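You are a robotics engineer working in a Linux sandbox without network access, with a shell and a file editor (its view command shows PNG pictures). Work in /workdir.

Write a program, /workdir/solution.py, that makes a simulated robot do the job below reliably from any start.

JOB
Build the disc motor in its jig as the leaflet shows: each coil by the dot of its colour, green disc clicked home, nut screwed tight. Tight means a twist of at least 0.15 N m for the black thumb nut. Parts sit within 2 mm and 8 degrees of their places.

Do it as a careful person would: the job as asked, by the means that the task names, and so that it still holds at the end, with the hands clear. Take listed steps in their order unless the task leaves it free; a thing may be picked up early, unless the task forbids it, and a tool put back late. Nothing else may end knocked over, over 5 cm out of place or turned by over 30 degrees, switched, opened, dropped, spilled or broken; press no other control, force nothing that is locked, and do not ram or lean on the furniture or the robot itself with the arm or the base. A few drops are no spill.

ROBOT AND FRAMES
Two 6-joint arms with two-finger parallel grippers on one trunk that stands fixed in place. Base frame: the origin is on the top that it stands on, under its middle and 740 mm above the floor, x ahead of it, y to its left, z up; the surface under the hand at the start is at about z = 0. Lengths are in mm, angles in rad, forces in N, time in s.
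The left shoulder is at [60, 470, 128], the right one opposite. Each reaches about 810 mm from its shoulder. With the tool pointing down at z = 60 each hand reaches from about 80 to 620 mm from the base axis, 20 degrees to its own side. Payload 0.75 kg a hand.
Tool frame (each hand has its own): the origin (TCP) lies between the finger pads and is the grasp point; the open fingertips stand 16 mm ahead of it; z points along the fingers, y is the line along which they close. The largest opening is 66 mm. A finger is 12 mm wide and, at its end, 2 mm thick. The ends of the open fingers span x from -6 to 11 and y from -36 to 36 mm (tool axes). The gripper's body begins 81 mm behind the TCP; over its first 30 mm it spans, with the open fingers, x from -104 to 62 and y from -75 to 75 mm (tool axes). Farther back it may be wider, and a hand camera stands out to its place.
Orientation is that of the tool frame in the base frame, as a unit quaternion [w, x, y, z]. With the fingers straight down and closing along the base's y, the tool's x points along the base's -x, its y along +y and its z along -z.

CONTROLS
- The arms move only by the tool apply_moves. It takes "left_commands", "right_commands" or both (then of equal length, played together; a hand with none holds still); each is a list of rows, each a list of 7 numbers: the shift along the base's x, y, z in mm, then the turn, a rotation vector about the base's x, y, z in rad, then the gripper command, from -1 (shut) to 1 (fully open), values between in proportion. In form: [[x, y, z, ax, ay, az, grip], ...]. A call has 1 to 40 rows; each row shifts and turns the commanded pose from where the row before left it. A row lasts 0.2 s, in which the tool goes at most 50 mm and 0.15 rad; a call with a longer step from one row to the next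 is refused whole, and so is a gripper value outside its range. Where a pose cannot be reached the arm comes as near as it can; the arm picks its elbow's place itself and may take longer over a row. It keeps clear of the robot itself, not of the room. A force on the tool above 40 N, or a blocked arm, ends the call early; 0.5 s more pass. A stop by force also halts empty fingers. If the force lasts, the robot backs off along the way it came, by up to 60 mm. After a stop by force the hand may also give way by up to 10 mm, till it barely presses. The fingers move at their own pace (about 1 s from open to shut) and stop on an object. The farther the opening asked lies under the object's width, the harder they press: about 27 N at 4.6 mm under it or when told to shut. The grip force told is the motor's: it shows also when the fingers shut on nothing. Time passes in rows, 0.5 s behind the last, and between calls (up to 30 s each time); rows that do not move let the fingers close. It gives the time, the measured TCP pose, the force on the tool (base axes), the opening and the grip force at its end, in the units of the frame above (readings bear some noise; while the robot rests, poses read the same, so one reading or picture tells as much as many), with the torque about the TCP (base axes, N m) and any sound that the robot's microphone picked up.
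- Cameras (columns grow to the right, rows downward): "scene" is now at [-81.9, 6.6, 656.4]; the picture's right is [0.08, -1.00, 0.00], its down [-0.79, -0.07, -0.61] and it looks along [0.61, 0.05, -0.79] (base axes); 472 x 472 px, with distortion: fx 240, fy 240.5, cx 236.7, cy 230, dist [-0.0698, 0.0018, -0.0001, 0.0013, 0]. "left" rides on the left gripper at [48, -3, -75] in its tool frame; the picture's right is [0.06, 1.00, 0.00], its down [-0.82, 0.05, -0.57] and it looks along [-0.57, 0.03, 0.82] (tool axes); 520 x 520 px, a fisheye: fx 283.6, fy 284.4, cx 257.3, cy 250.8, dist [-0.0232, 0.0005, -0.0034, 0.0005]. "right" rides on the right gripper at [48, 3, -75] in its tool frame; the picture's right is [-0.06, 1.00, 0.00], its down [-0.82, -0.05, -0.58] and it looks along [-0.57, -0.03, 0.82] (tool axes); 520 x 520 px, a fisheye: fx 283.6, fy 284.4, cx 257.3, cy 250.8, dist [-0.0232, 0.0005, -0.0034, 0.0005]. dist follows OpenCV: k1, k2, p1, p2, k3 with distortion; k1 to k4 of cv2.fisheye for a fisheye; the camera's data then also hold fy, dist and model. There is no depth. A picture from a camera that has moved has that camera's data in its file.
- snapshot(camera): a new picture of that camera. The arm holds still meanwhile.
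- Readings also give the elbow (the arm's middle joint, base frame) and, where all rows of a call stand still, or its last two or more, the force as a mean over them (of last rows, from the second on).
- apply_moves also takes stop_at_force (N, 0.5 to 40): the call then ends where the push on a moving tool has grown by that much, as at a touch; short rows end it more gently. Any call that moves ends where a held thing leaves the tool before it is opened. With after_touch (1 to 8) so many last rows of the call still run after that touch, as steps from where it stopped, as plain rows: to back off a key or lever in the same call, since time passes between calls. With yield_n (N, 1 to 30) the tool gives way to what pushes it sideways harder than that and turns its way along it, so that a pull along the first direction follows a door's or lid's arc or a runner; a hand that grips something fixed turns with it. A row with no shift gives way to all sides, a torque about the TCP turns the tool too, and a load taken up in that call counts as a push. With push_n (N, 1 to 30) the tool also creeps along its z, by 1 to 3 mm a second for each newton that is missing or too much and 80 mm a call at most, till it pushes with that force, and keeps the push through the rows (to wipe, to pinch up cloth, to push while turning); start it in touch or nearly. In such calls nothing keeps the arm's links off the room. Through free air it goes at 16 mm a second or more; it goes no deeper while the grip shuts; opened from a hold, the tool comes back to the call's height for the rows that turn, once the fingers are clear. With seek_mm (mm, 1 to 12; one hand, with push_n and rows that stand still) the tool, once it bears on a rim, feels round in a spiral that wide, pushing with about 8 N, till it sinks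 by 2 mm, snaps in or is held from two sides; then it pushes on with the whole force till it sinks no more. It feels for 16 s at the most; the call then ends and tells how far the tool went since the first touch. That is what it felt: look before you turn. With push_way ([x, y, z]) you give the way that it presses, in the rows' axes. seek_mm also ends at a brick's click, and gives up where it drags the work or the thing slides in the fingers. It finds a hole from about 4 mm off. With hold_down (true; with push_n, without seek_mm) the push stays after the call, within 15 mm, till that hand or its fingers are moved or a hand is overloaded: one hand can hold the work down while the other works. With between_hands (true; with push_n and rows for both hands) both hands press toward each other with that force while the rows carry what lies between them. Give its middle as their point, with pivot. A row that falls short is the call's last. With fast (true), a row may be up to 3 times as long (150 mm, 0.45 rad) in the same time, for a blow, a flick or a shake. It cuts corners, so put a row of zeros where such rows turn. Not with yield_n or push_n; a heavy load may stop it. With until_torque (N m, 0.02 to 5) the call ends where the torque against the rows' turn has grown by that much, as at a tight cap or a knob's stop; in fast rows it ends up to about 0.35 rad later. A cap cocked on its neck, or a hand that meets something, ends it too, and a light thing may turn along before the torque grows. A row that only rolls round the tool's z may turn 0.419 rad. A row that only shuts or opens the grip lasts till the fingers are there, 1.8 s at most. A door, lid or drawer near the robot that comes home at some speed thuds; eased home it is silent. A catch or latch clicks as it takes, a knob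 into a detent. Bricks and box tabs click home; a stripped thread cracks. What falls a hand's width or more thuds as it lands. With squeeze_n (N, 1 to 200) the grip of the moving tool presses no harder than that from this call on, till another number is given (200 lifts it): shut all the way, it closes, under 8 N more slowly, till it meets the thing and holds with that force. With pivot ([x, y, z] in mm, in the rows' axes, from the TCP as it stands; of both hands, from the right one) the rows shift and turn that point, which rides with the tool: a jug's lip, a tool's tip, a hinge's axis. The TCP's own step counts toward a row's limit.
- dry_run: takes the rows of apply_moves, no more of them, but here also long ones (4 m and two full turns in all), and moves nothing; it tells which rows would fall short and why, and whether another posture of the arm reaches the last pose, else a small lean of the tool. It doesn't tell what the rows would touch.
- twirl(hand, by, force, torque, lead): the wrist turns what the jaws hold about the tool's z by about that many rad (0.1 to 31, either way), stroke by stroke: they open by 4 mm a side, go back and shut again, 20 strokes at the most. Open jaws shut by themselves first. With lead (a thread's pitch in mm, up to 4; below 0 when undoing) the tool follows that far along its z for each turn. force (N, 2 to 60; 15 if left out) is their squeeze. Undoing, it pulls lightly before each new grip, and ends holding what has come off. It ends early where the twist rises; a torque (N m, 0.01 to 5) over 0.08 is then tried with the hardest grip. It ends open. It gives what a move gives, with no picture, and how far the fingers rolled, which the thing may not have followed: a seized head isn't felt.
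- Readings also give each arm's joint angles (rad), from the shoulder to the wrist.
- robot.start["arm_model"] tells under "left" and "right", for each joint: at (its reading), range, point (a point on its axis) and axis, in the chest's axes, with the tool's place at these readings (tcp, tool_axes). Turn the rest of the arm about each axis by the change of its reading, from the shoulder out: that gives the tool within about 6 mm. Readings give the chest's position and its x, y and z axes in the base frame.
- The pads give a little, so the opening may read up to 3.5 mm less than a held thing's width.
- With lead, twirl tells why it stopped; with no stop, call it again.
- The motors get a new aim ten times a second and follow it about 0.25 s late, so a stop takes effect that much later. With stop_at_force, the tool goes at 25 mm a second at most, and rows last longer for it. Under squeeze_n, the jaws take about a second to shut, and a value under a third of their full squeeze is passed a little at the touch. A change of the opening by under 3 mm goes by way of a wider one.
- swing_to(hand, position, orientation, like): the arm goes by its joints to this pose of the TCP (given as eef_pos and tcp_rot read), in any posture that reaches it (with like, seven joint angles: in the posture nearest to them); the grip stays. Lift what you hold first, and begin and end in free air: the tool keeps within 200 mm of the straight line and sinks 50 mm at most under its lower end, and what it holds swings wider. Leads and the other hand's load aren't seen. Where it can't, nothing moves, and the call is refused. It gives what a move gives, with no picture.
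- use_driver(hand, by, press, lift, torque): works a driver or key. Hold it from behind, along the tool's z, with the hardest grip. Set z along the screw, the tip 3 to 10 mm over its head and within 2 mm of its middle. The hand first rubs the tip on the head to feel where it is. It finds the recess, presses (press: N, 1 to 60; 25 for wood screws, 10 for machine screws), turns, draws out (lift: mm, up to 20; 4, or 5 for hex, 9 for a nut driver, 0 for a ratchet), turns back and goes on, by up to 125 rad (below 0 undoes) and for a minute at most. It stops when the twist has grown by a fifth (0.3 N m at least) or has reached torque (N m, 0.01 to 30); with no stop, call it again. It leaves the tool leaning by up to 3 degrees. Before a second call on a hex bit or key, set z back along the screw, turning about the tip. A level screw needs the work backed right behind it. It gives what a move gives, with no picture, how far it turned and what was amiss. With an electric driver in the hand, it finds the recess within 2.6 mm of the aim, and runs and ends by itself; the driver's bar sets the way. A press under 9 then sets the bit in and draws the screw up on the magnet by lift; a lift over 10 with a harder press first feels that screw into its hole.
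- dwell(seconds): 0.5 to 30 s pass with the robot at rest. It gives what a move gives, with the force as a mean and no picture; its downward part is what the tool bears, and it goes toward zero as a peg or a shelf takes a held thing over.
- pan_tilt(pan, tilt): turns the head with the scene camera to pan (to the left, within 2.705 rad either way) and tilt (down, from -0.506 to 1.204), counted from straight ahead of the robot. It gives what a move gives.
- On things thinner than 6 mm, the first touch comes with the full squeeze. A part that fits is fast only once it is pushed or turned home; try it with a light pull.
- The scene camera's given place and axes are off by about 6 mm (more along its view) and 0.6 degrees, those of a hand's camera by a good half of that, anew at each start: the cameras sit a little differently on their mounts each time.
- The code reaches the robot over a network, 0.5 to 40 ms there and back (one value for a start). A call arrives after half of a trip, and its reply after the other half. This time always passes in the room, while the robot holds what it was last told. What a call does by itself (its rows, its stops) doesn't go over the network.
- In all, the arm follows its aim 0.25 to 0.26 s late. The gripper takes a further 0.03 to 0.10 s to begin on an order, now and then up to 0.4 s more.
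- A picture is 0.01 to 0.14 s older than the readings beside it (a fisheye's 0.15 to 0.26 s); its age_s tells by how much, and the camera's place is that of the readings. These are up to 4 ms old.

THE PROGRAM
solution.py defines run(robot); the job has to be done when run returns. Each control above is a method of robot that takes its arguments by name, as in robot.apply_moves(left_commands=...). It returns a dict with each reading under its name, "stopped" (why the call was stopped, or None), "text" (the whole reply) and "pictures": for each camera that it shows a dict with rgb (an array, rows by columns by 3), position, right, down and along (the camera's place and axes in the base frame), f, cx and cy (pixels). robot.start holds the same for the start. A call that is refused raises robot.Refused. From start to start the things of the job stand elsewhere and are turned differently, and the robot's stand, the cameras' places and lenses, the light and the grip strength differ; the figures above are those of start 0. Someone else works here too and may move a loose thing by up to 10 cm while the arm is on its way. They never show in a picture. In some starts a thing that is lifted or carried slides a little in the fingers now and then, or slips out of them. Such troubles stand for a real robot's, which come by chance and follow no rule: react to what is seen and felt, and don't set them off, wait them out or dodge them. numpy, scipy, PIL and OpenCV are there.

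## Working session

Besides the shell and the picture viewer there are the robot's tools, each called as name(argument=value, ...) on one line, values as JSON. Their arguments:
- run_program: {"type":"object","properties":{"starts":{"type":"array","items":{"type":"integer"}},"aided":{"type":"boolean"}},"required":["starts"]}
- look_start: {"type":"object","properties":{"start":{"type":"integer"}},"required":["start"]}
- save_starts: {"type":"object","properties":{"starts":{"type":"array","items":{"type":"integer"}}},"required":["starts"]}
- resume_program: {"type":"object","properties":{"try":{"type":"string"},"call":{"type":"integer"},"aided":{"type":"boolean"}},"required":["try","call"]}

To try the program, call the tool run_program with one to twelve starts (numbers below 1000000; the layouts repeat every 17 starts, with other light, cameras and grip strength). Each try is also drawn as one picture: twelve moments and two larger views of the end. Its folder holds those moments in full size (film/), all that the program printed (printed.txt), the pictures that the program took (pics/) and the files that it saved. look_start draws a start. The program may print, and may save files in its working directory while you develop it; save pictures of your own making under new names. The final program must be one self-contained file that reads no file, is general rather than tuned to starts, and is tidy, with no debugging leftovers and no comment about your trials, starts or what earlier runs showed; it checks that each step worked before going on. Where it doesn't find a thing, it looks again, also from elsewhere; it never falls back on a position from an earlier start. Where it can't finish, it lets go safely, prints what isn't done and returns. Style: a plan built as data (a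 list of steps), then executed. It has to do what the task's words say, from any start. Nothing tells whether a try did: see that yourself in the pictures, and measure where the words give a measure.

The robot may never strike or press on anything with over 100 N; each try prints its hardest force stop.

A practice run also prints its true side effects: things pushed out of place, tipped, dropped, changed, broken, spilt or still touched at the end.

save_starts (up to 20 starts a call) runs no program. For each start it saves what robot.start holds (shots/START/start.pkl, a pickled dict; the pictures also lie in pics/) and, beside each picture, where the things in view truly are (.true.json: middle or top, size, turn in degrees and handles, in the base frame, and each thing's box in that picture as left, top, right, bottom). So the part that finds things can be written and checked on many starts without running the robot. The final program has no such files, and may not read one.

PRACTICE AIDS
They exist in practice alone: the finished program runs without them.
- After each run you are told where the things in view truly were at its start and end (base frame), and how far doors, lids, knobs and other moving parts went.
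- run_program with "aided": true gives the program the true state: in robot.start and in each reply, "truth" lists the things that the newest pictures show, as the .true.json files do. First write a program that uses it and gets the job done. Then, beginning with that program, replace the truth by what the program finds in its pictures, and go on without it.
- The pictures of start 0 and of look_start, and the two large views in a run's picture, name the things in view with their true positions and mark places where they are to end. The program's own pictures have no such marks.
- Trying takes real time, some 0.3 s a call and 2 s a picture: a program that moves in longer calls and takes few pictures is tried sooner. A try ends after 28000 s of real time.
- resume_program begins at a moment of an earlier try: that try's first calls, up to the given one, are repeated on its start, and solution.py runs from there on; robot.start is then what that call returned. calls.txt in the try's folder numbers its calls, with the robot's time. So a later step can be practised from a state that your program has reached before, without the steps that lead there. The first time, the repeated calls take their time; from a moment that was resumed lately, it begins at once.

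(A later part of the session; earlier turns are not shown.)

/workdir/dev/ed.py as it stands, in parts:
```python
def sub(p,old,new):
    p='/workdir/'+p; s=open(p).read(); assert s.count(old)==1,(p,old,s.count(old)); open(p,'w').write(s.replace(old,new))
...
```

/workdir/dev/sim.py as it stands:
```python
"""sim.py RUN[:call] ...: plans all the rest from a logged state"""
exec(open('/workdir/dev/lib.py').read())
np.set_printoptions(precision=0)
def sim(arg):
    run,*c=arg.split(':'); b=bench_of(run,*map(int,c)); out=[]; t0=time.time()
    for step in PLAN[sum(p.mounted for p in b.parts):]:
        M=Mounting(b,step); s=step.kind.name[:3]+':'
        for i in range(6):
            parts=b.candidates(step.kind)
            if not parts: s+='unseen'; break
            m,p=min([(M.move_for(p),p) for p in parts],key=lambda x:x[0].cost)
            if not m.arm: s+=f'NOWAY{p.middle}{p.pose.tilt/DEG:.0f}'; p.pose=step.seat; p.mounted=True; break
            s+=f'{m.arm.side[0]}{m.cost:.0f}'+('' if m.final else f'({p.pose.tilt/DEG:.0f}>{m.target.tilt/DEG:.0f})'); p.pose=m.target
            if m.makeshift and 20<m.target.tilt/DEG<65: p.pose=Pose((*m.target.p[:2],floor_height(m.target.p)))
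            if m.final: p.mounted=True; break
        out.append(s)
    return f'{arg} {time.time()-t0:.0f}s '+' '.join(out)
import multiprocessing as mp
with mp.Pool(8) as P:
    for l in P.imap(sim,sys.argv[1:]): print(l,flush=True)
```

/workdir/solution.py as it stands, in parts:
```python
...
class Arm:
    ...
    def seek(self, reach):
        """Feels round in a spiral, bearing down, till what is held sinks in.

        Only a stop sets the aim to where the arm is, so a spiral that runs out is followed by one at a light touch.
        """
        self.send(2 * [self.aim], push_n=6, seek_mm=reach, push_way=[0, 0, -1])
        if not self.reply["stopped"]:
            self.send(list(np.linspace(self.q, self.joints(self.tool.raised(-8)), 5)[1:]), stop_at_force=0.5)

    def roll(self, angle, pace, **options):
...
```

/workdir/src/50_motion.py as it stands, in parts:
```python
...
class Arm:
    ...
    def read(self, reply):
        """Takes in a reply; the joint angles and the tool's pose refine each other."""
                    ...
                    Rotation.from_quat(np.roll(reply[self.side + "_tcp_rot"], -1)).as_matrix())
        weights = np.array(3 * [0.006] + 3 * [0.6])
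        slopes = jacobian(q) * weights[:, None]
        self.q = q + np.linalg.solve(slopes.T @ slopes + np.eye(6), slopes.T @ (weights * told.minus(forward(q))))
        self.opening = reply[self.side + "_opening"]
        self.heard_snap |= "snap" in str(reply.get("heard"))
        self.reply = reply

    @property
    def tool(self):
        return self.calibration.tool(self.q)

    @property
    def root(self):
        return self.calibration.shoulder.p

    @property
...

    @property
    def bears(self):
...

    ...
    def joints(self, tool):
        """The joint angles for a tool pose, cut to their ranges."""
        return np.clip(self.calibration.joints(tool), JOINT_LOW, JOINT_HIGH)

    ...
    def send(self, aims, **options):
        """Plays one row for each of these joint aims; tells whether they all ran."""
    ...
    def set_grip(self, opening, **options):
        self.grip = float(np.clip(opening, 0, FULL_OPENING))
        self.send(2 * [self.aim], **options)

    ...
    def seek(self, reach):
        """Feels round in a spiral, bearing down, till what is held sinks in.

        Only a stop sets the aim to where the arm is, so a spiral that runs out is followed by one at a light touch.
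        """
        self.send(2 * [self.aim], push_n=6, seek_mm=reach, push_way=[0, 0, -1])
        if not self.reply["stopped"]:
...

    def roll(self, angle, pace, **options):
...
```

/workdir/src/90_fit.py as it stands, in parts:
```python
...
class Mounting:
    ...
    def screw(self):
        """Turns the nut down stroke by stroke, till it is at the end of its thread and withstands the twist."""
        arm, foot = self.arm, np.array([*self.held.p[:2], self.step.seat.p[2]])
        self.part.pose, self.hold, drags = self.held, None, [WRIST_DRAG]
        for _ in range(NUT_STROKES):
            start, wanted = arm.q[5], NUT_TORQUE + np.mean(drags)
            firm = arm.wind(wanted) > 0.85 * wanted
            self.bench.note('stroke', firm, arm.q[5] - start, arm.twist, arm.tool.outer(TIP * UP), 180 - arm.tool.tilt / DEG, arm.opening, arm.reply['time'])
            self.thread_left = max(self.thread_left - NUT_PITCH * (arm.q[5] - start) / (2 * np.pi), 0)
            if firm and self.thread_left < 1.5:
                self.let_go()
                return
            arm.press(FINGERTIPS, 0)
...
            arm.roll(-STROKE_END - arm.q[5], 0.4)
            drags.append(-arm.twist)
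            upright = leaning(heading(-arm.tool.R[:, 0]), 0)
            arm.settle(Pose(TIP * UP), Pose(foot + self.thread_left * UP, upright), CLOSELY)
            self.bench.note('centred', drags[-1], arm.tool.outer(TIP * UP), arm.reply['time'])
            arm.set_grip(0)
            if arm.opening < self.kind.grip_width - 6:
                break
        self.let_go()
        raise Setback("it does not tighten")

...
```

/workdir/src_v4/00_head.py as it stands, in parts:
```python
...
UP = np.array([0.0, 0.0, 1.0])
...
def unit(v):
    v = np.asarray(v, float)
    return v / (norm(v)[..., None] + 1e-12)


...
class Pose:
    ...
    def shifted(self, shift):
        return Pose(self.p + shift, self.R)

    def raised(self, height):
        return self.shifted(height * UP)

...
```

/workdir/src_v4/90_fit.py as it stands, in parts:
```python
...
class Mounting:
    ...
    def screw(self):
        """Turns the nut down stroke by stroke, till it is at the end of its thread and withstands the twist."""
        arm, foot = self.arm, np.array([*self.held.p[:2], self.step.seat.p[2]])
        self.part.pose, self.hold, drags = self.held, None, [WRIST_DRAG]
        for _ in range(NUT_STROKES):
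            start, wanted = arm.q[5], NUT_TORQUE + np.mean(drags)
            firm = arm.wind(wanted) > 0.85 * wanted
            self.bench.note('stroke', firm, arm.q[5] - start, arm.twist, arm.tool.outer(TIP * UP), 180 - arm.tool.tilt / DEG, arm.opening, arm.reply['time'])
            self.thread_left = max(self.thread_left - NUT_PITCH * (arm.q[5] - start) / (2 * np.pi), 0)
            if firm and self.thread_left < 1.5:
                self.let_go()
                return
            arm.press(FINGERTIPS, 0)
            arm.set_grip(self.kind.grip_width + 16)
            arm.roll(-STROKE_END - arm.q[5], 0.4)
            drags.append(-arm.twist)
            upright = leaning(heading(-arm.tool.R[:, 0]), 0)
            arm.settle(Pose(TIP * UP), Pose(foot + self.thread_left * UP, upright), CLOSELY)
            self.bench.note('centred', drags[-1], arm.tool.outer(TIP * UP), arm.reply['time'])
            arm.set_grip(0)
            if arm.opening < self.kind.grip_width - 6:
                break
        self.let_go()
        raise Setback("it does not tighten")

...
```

```bash
cd /workdir && python - <<'E'
exec(open('dev/ed.py').read())
sub('src/50_motion.py','''            self.send(list(np.linspace(self.q, self.joints(self.tool.raised(-8)), 5)[1:]), stop_at_force=0.5)
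''','''            deeper = self.tool.shifted(-8 * unit(self.force + 6 * UP))
            self.send(list(np.linspace(self.q, self.joints(deeper), 5)[1:]), stop_at_force=0.5)
''')
sub('src/50_motion.py','''    @property
    def bears(self):
        return self.reply[self.side + "_wrist_force"][2] > 8
''','''    @property
    def force(self):
        return np.array(self.reply[self.side + "_wrist_force"])

    @property
    def bears(self):
        return self.force[2] > 8
''')
sub('src/90_fit.py','arm.set_grip(self.kind.grip_width + 16)','arm.set_grip(self.kind.grip_width + 24)')
E
cat /tmp/n1.txt; grep -n "def seek" -A12 src/50_motion.py; grep -n "def set_up" -A22 src/80_bench.py; grep -n shaky src/70_plan.py
```

```text
031_start34  | [ 92. 254.]0.64  | [ 92. 254.]0.64
031_start35  | [ 87. 294.]0.68  | [ 87. 294.]0.68
031_start36  | [ 69. 245.]0.67  | [ 69. 245.]0.67
031_start38  | [ 44. 312.]0.61  | [ 44. 312.]0.61
031_start39  | [113. 321.]0.70  | [113. 321.]0.70
031_start40  | [ 99. 229.]0.69  | [ 99. 229.]0.69
031_start41  | [ 72. 269.]0.61  | [ 72. 269.]0.61
031_start42  | [ 31. 309.]0.65  | [ 31. 309.]0.64
031_start43  | [ 35. 244.]0.62  | [ 35. 244.]0.63
031_start44  | [ 42. 271.]0.64  | [ 42. 271.]0.64
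031_start45  | [100. 244.]0.67  | [100. 244.]0.67
031_start46  | [100. 230.]0.66  | [100. 230.]0.66
032_start47  | [ 43. 271.]0.63  | [ 43. 271.]0.64
032_start48  | [ 95. 249.]0.58  | [ 95. 249.]0.58
032_start49  | [ 41. 229.]0.64  | [ 41. 229.]0.64
032_start50  | [117. 294.]0.68  | [117. 294.]0.68
032_start53  | [ 68. 246.]0.63  | [ 68. 243.]0.63
032_start55  | [ 41. 312.]0.58  | [ 41. 312.]0.58
032_start61  | [ 42. 274.]0.63  | [ 42. 274.]0.63
032_start62  | [ 98. 246.]0.63  | [ 98. 246.]0.63
032_start71  | [119. 246.]0.67  | [119. 246.]0.67
034_start102  | [ 92. 253.]0.63  | [ 92. 253.]0.63
034_start103  | [ 87. 294.]0.65  | [ 87. 294.]0.65
034_start104  | [ 68. 244.]0.63  | [ 68. 244.]0.64
034_start105  | [119. 247.]0.68  | [119. 247.]0.68
034_start106  | [ 45. 311.]0.64  | [ 45. 311.]0.64
034_start107  | [113. 321.]0.67  | [113. 321.]0.67
034_start108  | [100. 229.]0.72  | [100. 229.]0.72
034_start109  | [ 72. 269.]0.67  | [ 72. 269.]0.67
034_start111  | [ 34. 245.]0.70  | [ 34. 245.]0.70
034_start112  | [ 41. 272.]0.64  | [ 41. 272.]0.64
034_start113  | [100. 243.]0.68  | [102. 243.]0.64
034_start114  | [103. 229.]0.65  | [103. 229.]0.65
194:    def seek(self, reach):
195-        """Feels round in a spiral, bearing down, till what is held sinks in.
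196-
197-        Only a stop sets the aim to where the arm is, so a spiral that runs out is followed by one at a light touch.
198-        """
199-        self.send(2 * [self.aim], push_n=6, seek_mm=reach, push_way=[0, 0, -1])
200-        if not self.reply["stopped"]:
201-            deeper = self.tool.shifted(-8 * unit(self.force + 6 * UP))
202-            self.send(list(np.linspace(self.q, self.joints(deeper), 5)[1:]), stop_at_force=0.5)
203-
204-    def roll(self, angle, pace, **options):
205-        """Turns the wrist alone, at up to `pace` rad a row; tells whether it went all the way."""
206-        steps = np.linspace(0, angle, int(abs(angle) / pace) + 2)[1:]
18:    def set_up(self):
19-        scene = View(self.robot.start["pictures"]["scene"])
20-        board = match_stator(scene, (350, 0), 200, 3, np.arange(-12, 12.1, 3) * DEG)
21-        scene.pose = board.inverse() @ scene.pose
22-        self.clutter = Clutter(scene)
23-        arms = [Arm(self.robot, side, board.inverse()) for side in SIDES]
24-        self.arms = [arm for arm in arms if not arm.is_snagged()]
25-        for arm in list(self.arms):
26-            if not self.calibrate(arm):
27-                self.park(arm)
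28-                self.arms.remove(arm)
29-        if not self.arms:
30-            raise Setback("neither hand is fit for the work")
31-        for station in NEAR_STATIONS:
32-            self.look_over(station, 220)
33-        for kind in KINDS:
34-            if len(self.candidates(kind)) < self.still_loose(kind):
35-                with suppress(Setback):
36-                    self.find(kind)
37-
38-    def others(self, without):
39-        return [part for part in self.parts
40-                if part is not without and part.merit > CREDIBLE and (part.mounted or self.still_loose(part.kind))]
116:            shaky = self.kind.keyed and slant > 28 * DEG
122:                cost = pick.cost + goal.final * (3 * slant ** 2 + (REGRASP_COST + 1) * shaky)
```

```bash
cd /workdir && timeout 560 python dev/sim.py 034_start102 034_start103 034_start105 034_start106 034_start108 034_start114 031_start42
```

```text
034_start102 40s red:l1 yel:l4 blu:l1 red:l0 yel:l3 blu:l1 gre:r1 bea:l0 rot:r1 col:l1(46>46)l0 nut:l2
034_start103 39s red:r3 yel:r0 blu:l6(0>0)r1 red:l1 yel:l1 blu:r1 gre:r1 bea:l4 rot:r0 col:r6 nut:l5(0>0)r0
034_start105 26s red:r1 yel:r0 blu:r2 red:l0 yel:l1 blu:l5(0>0)r0 gre:r1 bea:r1 rot:r0 col:r0 nut:l5(0>0)r0
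034_start106 48s red:r2 yel:l5(0>0)r0 blu:r2 red:l0 yel:r6(38>0)r0 blu:l5(0>0)r0 gre:r0 bea:r0 rot:r0 col:r1 nut:l13(180>90)l7(90>0)r0
034_start108 40s red:r3 yel:r1 blu:r5 red:l1 yel:l1 blu:l6(0>0)r0 gre:r0 bea:l2 rot:unseen col:l3 nut:l5(0>0)r0
034_start114 45s red:l2 yel:r2 blu:l6 red:l0 yel:l0 blu:r3 gre:r0 bea:l1 rot:r0 col:l1 nut:l6(0>0)r1
031_start42 16s red:l0 yel:l2 blu:l0 red:l0 yel:l0 blu:l1 gre:l4 bea:unseen rot:unseen col:l0 nut:l14(180>90)l7(90>0)l0
```

```bash
cd /workdir && wc -l src/*.py && cat src/00_head.py src/10_view.py src/20_kit.py
```

```text
  122 src/00_head.py
  258 src/10_view.py
  182 src/20_kit.py
  123 src/30_arm.py
   88 src/40_find.py
  225 src/50_motion.py
   89 src/60_room.py
  194 src/65_search.py
  188 src/70_plan.py
  192 src/80_bench.py
  321 src/90_fit.py
 1982 total
"""Builds the disc motor in its jig, in the order of the leaflet.

All work is done in the board's frame: the origin lies on the table under the shaft, x points to
the leaflet, y to the left and z up (mm, rad).  Each arm learns where its hand truly is by looking
at the stator.  Parts are found by fitting their outlines to pictures, where they lie and again in
the fingers.  A part that leans, lies on its side or on its back, or is out of reach of the arm
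that can mount it, is first set down where that arm can take it properly.
"""
from contextlib import suppress
from copy import copy
from dataclasses import dataclass
from functools import cached_property, lru_cache
from itertools import product
from typing import Callable

import cv2
import numpy as np
from scipy import ndimage
from scipy.spatial.transform import Rotation

DEG = np.pi / 180
UP = np.array([0.0, 0.0, 1.0])


class Setback(Exception):
    """An attempt went wrong; the step may be tried afresh."""


# ---------------------------------------------------------------- geometry

def rot_x(a):
    c, s = np.cos(a), np.sin(a)
    return np.array([[1, 0, 0], [0, c, -s], [0, s, c]])


def rot_y(a):
    c, s = np.cos(a), np.sin(a)
    return np.array([[c, 0, s], [0, 1, 0], [-s, 0, c]])


def rot_z(a):
    c, s = np.cos(a), np.sin(a)
    return np.array([[c, -s, 0], [s, c, 0], [0, 0, 1]])


def turn(vector):
    return cv2.Rodrigues(np.array(vector, float))[0]


def turn_vector(matrix):
    return Rotation.from_matrix(matrix).as_rotvec()


def norm(v):
    return np.linalg.norm(v, axis=-1)


def unit(v):
    v = np.asarray(v, float)
    return v / (norm(v)[..., None] + 1e-12)


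def heading(v):
    return np.arctan2(v[1], v[0])


def wrap(angle, period=2 * np.pi):
    return (angle + period / 2) % period - period / 2


def evenly(count):
    return np.linspace(0, 2 * np.pi, count, endpoint=False)


def gap(aside, above):
    """The signed distance from a column, given those from its flank and from its top."""
    return np.hypot(np.maximum(aside, 0), np.maximum(above, 0)) + np.minimum(np.maximum(aside, above), 0)


def column_distance(points, columns):
    """Each point's signed distance from the nearest of these upright cylinders (x, y, radius, top)."""
    return gap(norm(points[:, None, :2] - columns[:, :2]) - columns[:, 2], points[:, 2:] - columns[:, 3]).min(1)


class Pose:
    """A frame: its origin p and its axes, the columns of R."""

    def __init__(self, p=(0, 0, 0), R=np.eye(3)):
        self.p, self.R = np.array(p, float), R

    def __matmul__(self, other):
        return Pose(self.p + self.R @ other.p, self.R @ other.R)

    def inverse(self):
        return Pose(-self.p @ self.R, self.R.T)

    def outer(self, points):
        return np.asarray(points, float) @ self.R.T + self.p

    def inner(self, points):
        return (np.asarray(points, float) - self.p) @ self.R

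    def shifted(self, shift):
        return Pose(self.p + shift, self.R)

    def raised(self, height):
        return self.shifted(height * UP)

    def nudged(self, step):
        """Shifted by step[:3] and turned by step[3:] about its own origin, in outer axes."""
        return Pose(self.p + step[:3], turn(step[3:]) @ self.R)

    def minus(self, other):
        return np.r_[self.p - other.p, turn_vector(self.R @ other.R.T)]

    @property
    def axis(self):
        return self.R[:, 2]

    @property
    def tilt(self):
        return np.arccos(np.clip(self.R[2, 2], -1, 1))
# ---------------------------------------------------------------- pictures

def sample(image, pixels):
    """The image's values at sub-pixel places (an array of any shape that ends in 2)."""
    flat = np.asarray(pixels, np.float32).reshape(-1, 2)
    grid = np.zeros((len(flat) // 256 + 1, 256, 2), np.float32)
    grid.reshape(-1, 2)[:len(flat)] = flat
    values = cv2.remap(image, grid, None, cv2.INTER_LINEAR)
    values = values.reshape(-1, *image.shape[2:])[:len(flat)]
    return values.reshape(np.shape(pixels)[:-1] + image.shape[2:])


def opponent(rgb, haze=15):
    """Log brightness, red against green, and yellow against blue; the haze calms dark pixels."""
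    r, g, b = np.moveaxis(np.log(np.asarray(rgb, np.float32) + haze), -1, 0)
    return np.stack([(r + g + b) / 3, r - g, (r + g) / 2 - b], -1)


def ground_grid(xs, ys, z):
    x, y = np.meshgrid(xs, ys, indexing="ij")
    return np.stack([x, y, np.full(x.shape, float(z))], -1)


class View:
    """A picture with its lens and the camera's pose."""

    def __init__(self, picture):
        self.rgb = np.asarray(picture["rgb"], np.float32)
        u, _, v = np.linalg.svd(np.array([picture[k] for k in ("right", "down", "along")]).T)
        self.pose = Pose(picture["position"], u @ v)
        self.focal = np.array([picture["f"], picture.get("fy", picture["f"])])
        self.centre = np.array([picture["cx"], picture["cy"]])
        self.dist = np.array(picture.get("dist", np.zeros(5)), float)
        self.fisheye = picture.get("model") == "fisheye"
        self.open = np.zeros(self.rgb.shape[:2], np.float32)
        self.open[3:-3, 3:-3] = 1
        if self.fisheye:
            rows, cols = np.indices(self.open.shape)
            self.open[np.hypot(cols - self.centre[0], rows - self.centre[1]) > 1.02 * self.focal[0]] = 0

    def lens(self, points):
        """Pixels of points given in the camera's axes."""
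        x, y, z = np.moveaxis(points, -1, 0)
        k = self.dist
        if self.fisheye:
            r = np.hypot(x, y) + 1e-9
            t = np.arctan2(r, z)
            s = t * t
            scale = t * (1 + s * (k[0] + s * (k[1] + s * (k[2] + s * k[3])))) / r
            flat = x * scale, y * scale
        else:
            z = np.maximum(z, 0.5 * np.hypot(x, y))
            x, y = x / z, y / z
            s = x * x + y * y
            scale = 1 + s * (k[0] + s * (k[1] + s * k[4]))
            flat = (x * scale + 2 * k[2] * x * y + k[3] * (s + 2 * x * x),
                    y * scale + 2 * k[3] * x * y + k[2] * (s + 2 * y * y))
        return np.stack(flat, -1) * self.focal + self.centre

    def project(self, points):
        return self.lens(self.pose.inner(points))

    def shows(self, points):
        return sample(self.open, self.project(points)) > 0.99

    def colours(self, points):
        return sample(self.rgb, self.project(points))

    def motion(self, points):
        """How the points' pixels move for a millimetre along each axis."""
        return (self.project(points + 0.01 * np.eye(3)[:, None]) - self.project(points)) / 0.01

    def across(self, points, tangents):
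        """Pixels of edge points, and the unit normals of their edges in the picture."""
        pixels = self.project(points)
        along = unit(self.project(points + 0.05 * tangents) - pixels)
        return pixels, along[..., ::-1] * [1, -1]

    @cached_property
    def smooth(self):
        return cv2.GaussianBlur(self.rgb, (0, 0), 0.6)

    @cached_property
    def edge_field(self):
        """For each pixel the cosine and sine of twice its gradient's angle, scaled by the edge's clarity."""
        image = cv2.GaussianBlur(self.rgb, (0, 0), 1.0)
        x, y = (cv2.Sobel(image, -1, *order) / 8 for order in ((1, 0), (0, 1)))
        xx, yy, xy = (x * x).mean(-1), (y * y).mean(-1), (x * y).mean(-1)
        return np.dstack([xx - yy, 2 * xy]) / (xx + yy + (1.5 + 0.04 * image.mean(-1)) ** 2)[..., None]

    def nearest_edges(self, pixels, normals, reach):
        """How far along each normal the likeliest edge lies (pixels), and how clear it is (0 to 1)."""
        steps = np.arange(-np.ceil(reach) - 1.5, np.ceil(reach) + 1.6, 0.5)
        profile = sample(self.smooth, pixels[:, None] + steps[:, None] * normals[:, None])
        change = profile[:, 3:] - profile[:, :-3]
        grey = change.mean(-1)
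        strength = np.hypot(grey, 1.5 * norm(change - grey[..., None]))
        places = (steps[3:] + steps[:-3])[1:-1] / 2
        before, middle, after = strength[:, :-2], strength[:, 1:-1], strength[:, 2:]
        floor = 2 + 0.03 * profile.mean((1, 2))
        clear = middle ** 2 / (middle ** 2 + floor[:, None] ** 2)
        merit = (middle >= before) * (middle > after) * clear * middle ** 0.25 * np.exp(-0.5 * (places / reach) ** 2)
        best = np.arange(len(pixels)), merit.argmax(1)
        bend = np.minimum(before[best] + after[best] - 2 * middle[best], -1e-6)
        offset = places[best[1]] + np.clip(0.25 * (before[best] - after[best]) / bend, -0.25, 0.25)
        return offset, clear[best] * (merit[best] > 0)


# ---------------------------------------------------------------- outlines and their fitting

def circle(radius, z, count, centre=(0, 0)):
    """Edge samples, one to a row: the point, then the tangent."""
    a = (np.arange(count) + 0.5) * 2 * np.pi / count
    c, s = np.cos(a), np.sin(a)
    return np.c_[centre[0] + radius * c, centre[1] + radius * s, np.full(count, z), -s, c, np.zeros(count)]


def line(start, end, count):
    start, end = np.array(start, float), np.array(end, float)
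    share = (np.arange(count)[:, None] + 0.75) / (count + 0.5)
    return np.c_[start + share * (end - start), np.tile(unit(end - start), (count, 1))]


def rectangle(half_x, half_y, z, count):
    corners = [(half_x * i, half_y * j, z) for i, j in ((1, 1), (-1, 1), (-1, -1), (1, -1), (1, 1))]
    return np.vstack([line(a, b, count) for a, b in zip(corners, corners[1:])])


def rounded(half_x, half_y, radius, z):
    """A rectangle with round corners."""
    corners = circle(radius, z, 24)
    corners[:, :2] += np.sign(corners[:, :2]) * [half_x - radius, half_y - radius]
    sides = rectangle(half_x, half_y, z, 11)
    return np.vstack([corners, sides[(np.abs(sides[:, :2]) < [half_x - radius, half_y - radius]).any(1)]])


def covered_share(points, eye, cylinders, grow=-0.15):
    """What share of each point's way to the eye lies behind cylinders (radius, bottom, top) about the z axis."""
    way = eye - points
    a = (way[:, :2] ** 2).sum(1) + 1e-9
    b = (points[:, :2] * way[:, :2]).sum(1)
    c = (points[:, :2] ** 2).sum(1)
    rise = np.where(np.abs(way[:, 2]) < 1e-6, 1e-6, way[:, 2])
    share = np.zeros(len(points))
    for radius, bottom, top in cylinders:
        root = np.sqrt(np.maximum(b * b - a * (c - (radius + grow) ** 2), 0))
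        t0, t1 = (bottom - grow - points[:, 2]) / rise, (top + grow - points[:, 2]) / rise
        enter = np.maximum(np.maximum((-b - root) / a, np.minimum(t0, t1)), 0)
        leave = np.minimum(np.minimum((-b + root) / a, np.maximum(t0, t1)), 1)
        share = np.maximum(share, leave * (enter < leave))
    return share


@dataclass
class Outline:
    """Edges of a thing, and the coaxial cylinders that hide them and add flanks of their own."""
    edges: np.ndarray
    cylinders: tuple = ()

    def seen_from(self, eye):
        rows = [self.edges]
        distance = np.hypot(eye[0], eye[1])
        for radius, bottom, top in self.cylinders:
            count = int((top - bottom) * distance / norm(eye) / 1.8)
            if count and distance > 1.05 * radius:
                for side in (1, -1):
                    foot = rot_z(heading(eye) + side * np.arccos(radius / distance))[:, 0] * radius
                    rows.append(line(foot + bottom * UP, foot + top * UP, count))
        rows = np.vstack(rows)
        return rows[covered_share(rows[:, :3], eye, self.cylinders) == 0]


def unhidden(view, points, blockers):
    """Which points the view shows past the fingers, the board's edge and the blockers, each (pose, cylinders)."""
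    way = view.pose.p - points
    depth = BOARD_TOP - points[:, 2]
    sunk = (depth > 2) & (outside_box(points, BOARD_HALF) > -3)
    shown = view.shows(points) & ~(sunk & (outside_box(points + way * np.c_[depth / way[:, 2]], BOARD_HALF) < 1))
    for pose, cylinders in blockers:
        shown &= covered_share(pose.inner(points), pose.inner(view.pose.p), cylinders, 0.7) == 0
    return shown


def visible_edges(outline, pose, view, blockers=()):
    rows = outline.seen_from(pose.inner(view.pose.p))
    points, tangents = pose.outer(rows[:, :3]), rows[:, 3:] @ pose.R.T
    shown = unhidden(view, points, blockers)
    return points[shown], tangents[shown]


def best_shift(outline, pose, view, shifts, blockers=()):
    """The best of these shifts of a pose, by how well the outline then lies along edges: (score, pose)."""
    points, tangents = visible_edges(outline, pose, view, blockers)
    if len(points) < 12:
        return 0.0, pose
    pixels, normals = view.across(points, tangents)
    x, y = normals.T
    field = sample(view.edge_field, pixels + np.tensordot(shifts, view.motion(points), 1))
    scores = np.tensordot(field, np.c_[x * x - y * y, 2 * x * y]) / len(points)
    return float(scores.max()), pose.shifted(shifts[scores.argmax()])


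def edge_agreement(outline, pose, view, blockers):
    """How well the outline lies along edges, in the direction in which it does so least."""
    pixels, normals = view.across(*visible_edges(outline, pose, view, blockers))
    x, y = normals.T
    agreement = (sample(view.edge_field, pixels) * np.c_[x * x - y * y, 2 * x * y]).sum(1)
    weights = (normals @ circle(1, 0, 16)[:8, :2].T) ** 2
    return (agreement @ weights / (weights.sum(0) + 1)).min()


@dataclass
class Fit:
    """A fitted pose, with the pixels of its edge points and how well each lies on an edge (0 to 1)."""
    pose: Pose
    pixels: np.ndarray
    agreement: np.ndarray
    information: np.ndarray

    @property
    def count(self):
        return len(self.pixels)

    @property
    def support(self):
        return self.agreement.sum() / max(self.count, 1)

    @cached_property
    def evidence(self):
        """What speaks for the pose less what speaks against it; points that fall together count as one."""
        crowd = np.exp(-norm(self.pixels[:, None] - self.pixels) ** 2 / 12).sum(1)
        return np.sum((self.agreement - 0.35) / crowd)


def stiffness(spread, axes=np.eye(3)):
    """The weight matrix of a pose known within `spread` (three shifts, three turns) along these axes."""
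    both = np.kron(np.eye(2), axes)
    return both @ np.diag(np.array(spread, float) ** -2) @ both.T


def fit_outline(outline, guess, view, prior, reaches=(4, 3, 2, 1.2, 1.2), blockers=()):
    """Moves the outline onto the picture's edges; `prior` ties it to the guess."""
    pose = guess
    for reach in reaches:
        points, tangents = visible_edges(outline, pose, view, blockers)
        pixels, normals = view.across(points, tangents)
        offsets, clarity = view.nearest_edges(pixels, normals, reach)
        slopes = (view.motion(points) * normals).sum(-1).T
        slopes = np.c_[slopes, np.cross(points - pose.p, slopes)]
        if len(offsets) < 12:
            return Fit(pose, pixels, np.zeros(len(pixels)), np.zeros((6, 6)))
        step, drift = np.zeros(6), pose.minus(guess)
        for width in (reach, 0.6 * reach, 0.4 * reach, 0.3 * reach):
            weights = clarity / (1 + ((offsets - slopes @ step) / width) ** 2) ** 2 / (0.4 * reach) ** 2
            information = slopes.T @ (weights[:, None] * slopes)
            step = np.linalg.solve(information + prior, slopes.T @ (weights * offsets) - prior @ drift)
        pose = pose.nudged(step)
    return Fit(pose, pixels, clarity * np.exp(-0.5 * ((offsets - slopes @ step) / 0.7) ** 2), information)
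# ---------------------------------------------------------------- the kit

BOARD_HALF = np.array([140.0, 275.0])
BOARD_TOP = 15.0
LABEL = np.array([-127.0, 0.0, BOARD_TOP])
LABEL_HALF = np.array([7.0, 45.0])
JIG_HALF = 74.0
PLATE_TOP = 25.0
SHAFT_TOP = 101.0
POST_TOP = 43.0
POST_RING = 40.0
DOT_RING = 59.2
POSTS = [(colour, (60 * i - 90) * DEG) for i, colour in enumerate(2 * ("red", "yellow", "blue"))]
SHAFT = ((11.0, PLATE_TOP, 43.5), (7.9, 43.5, 52.5), (4.9, 52.5, 89.5), (2.8, 89.5, 100.0))


def on_ring(radius, angle, z):
    return np.array([radius * np.cos(angle), radius * np.sin(angle), z])


STATOR = Outline(np.vstack(
    [circle(5.2, PLATE_TOP + 0.2, 16, on_ring(DOT_RING, angle, 0)) for _, angle in POSTS]
    + [circle(2.6, PLATE_TOP + 0.2, 8, (x, y)) for x in (-57, 57) for y in (-57, 57)]
    + [circle(49.9, PLATE_TOP + 0.2, 60), circle(28.3, PLATE_TOP + 0.2, 30), rectangle(JIG_HALF, JIG_HALF, 23, 16)]),
    SHAFT)


def outside_box(points, half):
    return (np.abs(points[..., :2]) - half).max(-1)


def floor_height(points):
    points = np.asarray(points)
    return np.select([outside_box(points, JIG_HALF) < 0, outside_box(points, BOARD_HALF) < 0], [PLATE_TOP, BOARD_TOP])


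@dataclass
class Paint:
    """A colour as it differs from the board's, how widely it varies, and which points of a part bear it."""
    colour: tuple
    spread: tuple
    covers: Callable

    def match(self, colours):
        return np.clip(3.5 - 3 * norm((colours - np.float32(self.colour)) / np.float32(self.spread)), 0, 1)

    def strength(self, colours):
        """How far the colours go toward this paint's hue; the paint itself has 1."""
        return colours[..., 1:] @ self.colour[1:] / norm(self.colour[1:]) ** 2


@dataclass(eq=False)
class Kind:
    """A sort of part.  Its frame lies in the middle of its underside, with z along its axis."""
    name: str
    outline: Outline
    paint: Paint
    grip_width: float
    grip_levels: tuple
    keyed: bool = False
    reversible: bool = False
    dots: tuple = ()

    @cached_property
    def radius(self):
        return max(radius for radius, _, _ in self.outline.cylinders)

    @property
    def small(self):
        return self.radius < 20

    @cached_property
    def middle(self):
        return (self.outline.cylinders[0][1] + self.outline.cylinders[-1][2]) / 2 * UP

    @cached_property
    def skin(self):
        return np.vstack([circle(radius, z, 8 + int(radius / 3))[:, :3]
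                          for radius, *levels in self.outline.cylinders for z in levels])

    @cached_property
    def lookalikes(self):
        """The turns that leave its shape as it is and show only in its marks; the first is no turn."""
        flips = (0, np.pi) if self.small and not self.reversible else (0,)
        return [Pose(self.middle, rot_x(flip) @ rot_z(roll)) @ Pose(-self.middle)
                for flip in flips for roll in ((0, np.pi / 2) if self.keyed else (0,))]

    def lowest(self, pose):
        return pose.outer(self.skin)[:, 2].min()

    def width_in(self, hold):
        """Its width between the fingers, which hold it by its flanks or by its faces."""
        return self.grip_width if abs(hold.axis[1]) < 0.7 else np.ptp(self.grip_levels)


def rings(count, *circles):
    return np.vstack([circle(radius, z, count, *centre) for radius, z, *centre in circles])


def outside(radius):
    return lambda x, y, z: np.hypot(x, y) > radius


def turned_outline(cylinders, more):
    rims = [circle(radius, z, int(8 * radius ** 0.6)) for radius, *levels in cylinders for z in levels]
    return Outline(np.vstack([*rims, more]), cylinders)


def coil(name, colour, spread):
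    dots = (0, 8.6, 19.1), (0, -8.6, 19.1)
    edges = [rounded(13, 12, 9, 18.2), rounded(13, 12, 9, 0.5), circle(10.8, 4, 30), rectangle(11.9, 5.33, 19, 8),
             rectangle(4, 4, 19, 4), rectangle(4, 4, 0, 4), *(circle(2.8, dot[2], 10, dot) for dot in dots)]
    outline = Outline(np.vstack(edges), ((12, 0, 1.5), (10.8, 1.5, 17.3), (12, 17.3, 18.8)))
    paint = Paint(colour, spread, lambda x, y, z: (abs(z - 9.5) < 5.5) | (z > 18) & (np.hypot(x, abs(y) - 8.6) < 2.8))
    return Kind(name, outline, paint, 26, (0, 19), keyed=True, dots=dots)


COILS = {"red": coil("red coil", (-0.4, 1.1, 0.68), (2, 0.7, 0.6)),
         "yellow": coil("yellow coil", (0, 0.24, 1.4), (2, 0.35, 0.75)),
         "blue": coil("blue coil", (-0.4, -0.35, -0.73), (2, 0.38, 0.48))}
DISC = Kind("green disc",
            turned_outline(((52.5, 0, 3.7), (15, 3.7, 12.8)),
                           rings(24, (8.5, 12.8), *((radius, 3.7) for radius in (29, 31, 37, 39, 45, 47)))),
            Paint((-0.2, -0.35, 0.35), (1.2, 0.55, 0.25), outside(15.5)), 30, (3.7, 13))
BEARING = Kind("bearing", turned_outline(((12.75, 0.2, 8.7),), rings(20, (5.25, 8.7), (5.25, 0.2))),
               Paint((0.2, 0.09, 0.14), (0.9, 0.07, 0.1), outside(5.3)), 26, (0, 9), reversible=True)
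ROTOR = Kind("rotor", turned_outline(((52.6, 0, 8), (22, 8, 33.7)), circle(5.3, 33.7, 20)),
             Paint((-0.2, 0.16, 0.26), (0.9, 0.07, 0.09), outside(22.5)), 44, (16, 34))
COLLAR = Kind("collar", turned_outline(((10.9, 0.3, 8.7),), rings(20, (5.3, 8.7), (5.3, 0.3))),
              Paint((-0.1, 0.18, 0.8), (1.5, 0.32, 0.36), outside(4)), 22, (0, 9), reversible=True)
NUT = Kind("nut", turned_outline(((13, 0.5, 13.1),), circle(3.1, 0.5, 24)),
           Paint((-0.8, 0.085, 0.12), (0.7, 0.07, 0.09), lambda x, y, z: (z > 1) | (np.hypot(x, y) > 3.1)),
           28, (0, 13))
KINDS = (DISC, ROTOR, COLLAR, *COILS.values(), BEARING, NUT)


# ---------------------------------------------------------------- the plan

@dataclass
class Step:
    """One part to mount.

    It goes over a post or the shaft, whose top is the mouth.  From the `guided` height above its
    seat downward it can no longer miss its way.
    """
    kind: Kind
    seat: Pose
    mouth: float
    guided: float
    fastening: str = "rest"

    @property
    def entry(self):
        return self.mouth - self.seat.p[2]

    def offset(self, pose):
        return pose.outer(self.kind.middle) - self.seat.outer(self.kind.middle)

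    def is_aligned(self, pose):
        askew = wrap(heading((self.seat.inverse() @ pose).R[:, 0]), np.pi) * self.kind.keyed
        return pose.tilt < 8 * DEG and abs(askew) < 20 * DEG

    def seats(self, pose):
        return norm(self.offset(pose)) < 4.5 and self.is_aligned(pose)

    def guides(self, pose):
        """Whether a part in this pose is on its way in; one that may be fast already gets the benefit of the doubt."""
        x, y, z = self.offset(pose)
        if self.fastening == "rest":
            return np.hypot(x, y) < 4 and z < self.guided + 1 and self.is_aligned(pose)
        return np.hypot(x, y) < 7 and z < self.guided + 3


PLAN = [
    *(Step(COILS[colour], Pose(on_ring(POST_RING, angle, PLATE_TOP), rot_z(angle)), POST_TOP, 14)
      for colour, angle in POSTS),
    Step(DISC, Pose(44.2 * UP), SHAFT_TOP, 4, "click"),
    Step(BEARING, Pose(57.2 * UP), SHAFT_TOP, 12),
    Step(ROTOR, Pose(48.2 * UP), SHAFT_TOP, 8),
    Step(COLLAR, Pose(82.2 * UP), SHAFT_TOP, 4),
    Step(NUT, Pose(91.2 * UP), SHAFT_TOP, 8.3, "screw"),
]
```

```bash
cd /workdir && cat dev/build.py dev/log.py dev/ed.py dev/n.sh; ls; ls runs 2>/dev/null | tail -20
```

```text
import glob,sys
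parts=[open(f).read().rstrip('\n') for f in sorted(glob.glob('/workdir/src/[0-9]*.py'))]
parts+=[open('/workdir/dev/'+f).read().rstrip('\n') for f in sys.argv[1:]]
src='\n\n\n'.join(parts)+'\n'
compile(src,'solution.py','exec')
open('/workdir/solution.py','w').write(src); print(len(src.split('\n')),'lines')
import pickle, traceback
np.set_printoptions(precision=1, suppress=True, linewidth=200)
LOG = []; NOTES = open('notes.txt', 'w')
TAG = ['']
TRUTH = {}
def D6(e): return e * [1, 1, 1, 57.3, 57.3, 57.3]
_picture = Arm.picture
class Tap:
    def __init__(s, robot):
        s._r = robot; s.start = robot.start; s.Refused = robot.Refused; s.n = 0; s.last = None
    def __getattr__(s, name):
        def call(**k):
            if _time.time() - T0 > CAP: raise TimeoutError('dev cap')
            s.n += 1; s.last = getattr(s._r, name)(**k); return s.last
        return call
def picture(self):
    v = _picture(self); r = self.robot.last
    v.entry = dict(side=self.side, picture=r['pictures'][self.side], q=self.q.copy(), pose=(v.pose.p, v.pose.R), opening=self.opening, tag=TAG[0],
                    mount=(self.mount.p, self.mount.R), truth=r.get('truth'), call=self.robot.n, notes=[])
    LOG.append(v.entry)
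    return v
Arm.picture = picture
def save(b):
    for e in LOG:
        e['late'] = e['pose']
        for a in b.arms:
            if a.side == e['side']: P = a.calibration.tool(e['q']) @ a.mount; e['late'] = (P.p, P.R)
    pickle.dump(dict(log=LOG, moves=MOVES, truth=b.robot.start.get('truth'), cal={a.side: a.calibration.values for a in b.arms}), open('log.pkl', 'wb'))
_sight = Bench.sight_stator
def sight(self, arm, view, *a, **k):
    t = arm.tool; n = len(arm.calibration.sightings); _sight(self, arm, view, *a, **k); ok = len(arm.calibration.sightings) > n
    if ok: view.entry['fit'] = (view.pose.p, view.pose.R)
    if VERBOSE: print('  sight', arm.side[0], ok, D6((view.pose @ arm.mount.inverse()).minus(t)), file=NOTES)
    return ok
Bench.sight_stator = sight
VERBOSE = True; CAP = 3000
MOVES = []
_send = Arm.send
def send(self, aims, **k):
    a0, q0 = self.aim.copy(), self.q.copy(); ok = _send(self, aims, **k); r = self.reply
    MOVES.append(dict(side=self.side, a0=a0, q0=q0, aims=np.array(aims), q=self.q.copy(), k=k, call=self.robot.n, tag=TAG[0], grip=self.grip, opening=self.opening,
                      force=r[self.side + '_wrist_force'], moment=r[self.side + '_moment'], text=r['text'], stopped=r['stopped'], time=r['time'], tool=(self.tool.p, self.tool.R)))
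    return ok
Arm.send = send
def note(self, what, *vals, view=None, kind=None, hold=None):
    if view is not None: view.entry.update(kind=kind.name, hold=(hold.p, hold.R))
    if VERBOSE: print(' ', self.robot.n, what, *[D6(v) if np.shape(v) == (6,) else v if isinstance(v, (str, bool, np.bool_)) else np.round(v, 2) for v in vals], file=NOTES, flush=True)
def safe_note(*a, **k):
    with suppress(Exception): note(*a, **k)
Bench.note = Arm.note = safe_note
NAMES = {'red motor coil': COILS['red'], 'yellow motor coil': COILS['yellow'], 'blue motor coil': COILS['blue'], 'steel thrust bearing': BEARING,
         'motor rotor': ROTOR, 'brass collar': COLLAR, 'green contact disc': DISC, 'black thumb nut': NUT}
def true_parts(truth, S=None):
    if S is None: S = np.array([t for t in truth if t['name'] == 'motor stator'][0]['centre']) * [1, 1, 0]
    return [Part(NAMES[t['name']], Pose((*(t['centre'] - S)[:2], t['foot_top_z'][0]), rot_z(t['yaw'] * DEG))) for t in truth if t['name'] in NAMES], S
def extra(r): return ' | '.join(l for l in r['text'].split('\n') if not l.startswith(('left_', 'right_', 'chest', 'head', 'time', 'left joints', 'right joints')))

import time as _time
T0 = _time.time(); STATES = {}; BENCH = []
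def P2(p): return (p.p, p.R)
def dump(b): return dict(arms=[dict(side=a.side, sh=P2(a.calibration.shoulder), v=a.calibration.values, si=list(a.calibration.sightings), mount=P2(a.mount), aim=a.aim, grip=a.grip) for a in b.arms],
    parts=[(p.kind.name, P2(p.pose), p.merit, p.examined, p.mounted) for p in b.parts], aside=b.clutter.aside.astype(np.int16))
_co = Mounting.carry_out
def carry_out(self):
    TAG[0] = self.kind.name; self.bench.note('STEP', self.kind.name, round(_time.time() - T0)); _co(self)
Mounting.carry_out = carry_out
_ca = Mounting.carry
def carry(self, parts):
    STATES[self.bench.robot.n] = dump(self.bench); return _ca(self, parts)
Mounting.carry = carry
_init = Bench.__init__
def init(self, robot): _init(self, robot); BENCH.append(self)
Bench.__init__ = init
_run = run
def run(robot):
    try: _run(Tap(robot))
    except Exception: print(traceback.format_exc()[-400:])
    save(BENCH[0]); pickle.dump(STATES, open('states.pkl', 'wb')); NOTES.flush()
    print(round(_time.time() - T0), 's;', '; '.join(l.strip().replace('SETBACK ', '')[:32] for l in open('notes.txt') if 'SETBACK' in l), '; seeks', open('notes.txt').read().count('SEEK'))
def sub(p,old,new):
    p='/workdir/'+p; s=open(p).read(); assert s.count(old)==1,(p,old,s.count(old)); open(p,'w').write(s.replace(old,new))
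def between(p,a,b,new):
    p='/workdir/'+p; s=open(p).read(); i=s.index(a); j=s.index(b,i) if b else len(s); open(p,'w').write(s[:i]+new+s[j:])
#!/bin/bash
awk -v a=$2 -v b=$3 '$1>=a && $1<=b' /workdir/runs/$1/notes.txt | grep -v -E "^ *sight" | sed 's/ | stopped in row.*//; s/the \(left\|right\) tool went since the first touch//' | cut -c1-${4:-150}
dev
pics
runs
shots
solution.py
src
src_v1
src_v2
src_v3
src_v4
start0
032_start50
032_start53
032_start55
032_start61
032_start62
032_start71
033_start48
034_start102
034_start103
034_start104
034_start105
034_start106
034_start107
034_start108
034_start109
034_start111
034_start112
034_start113
034_start114
035_start5
```

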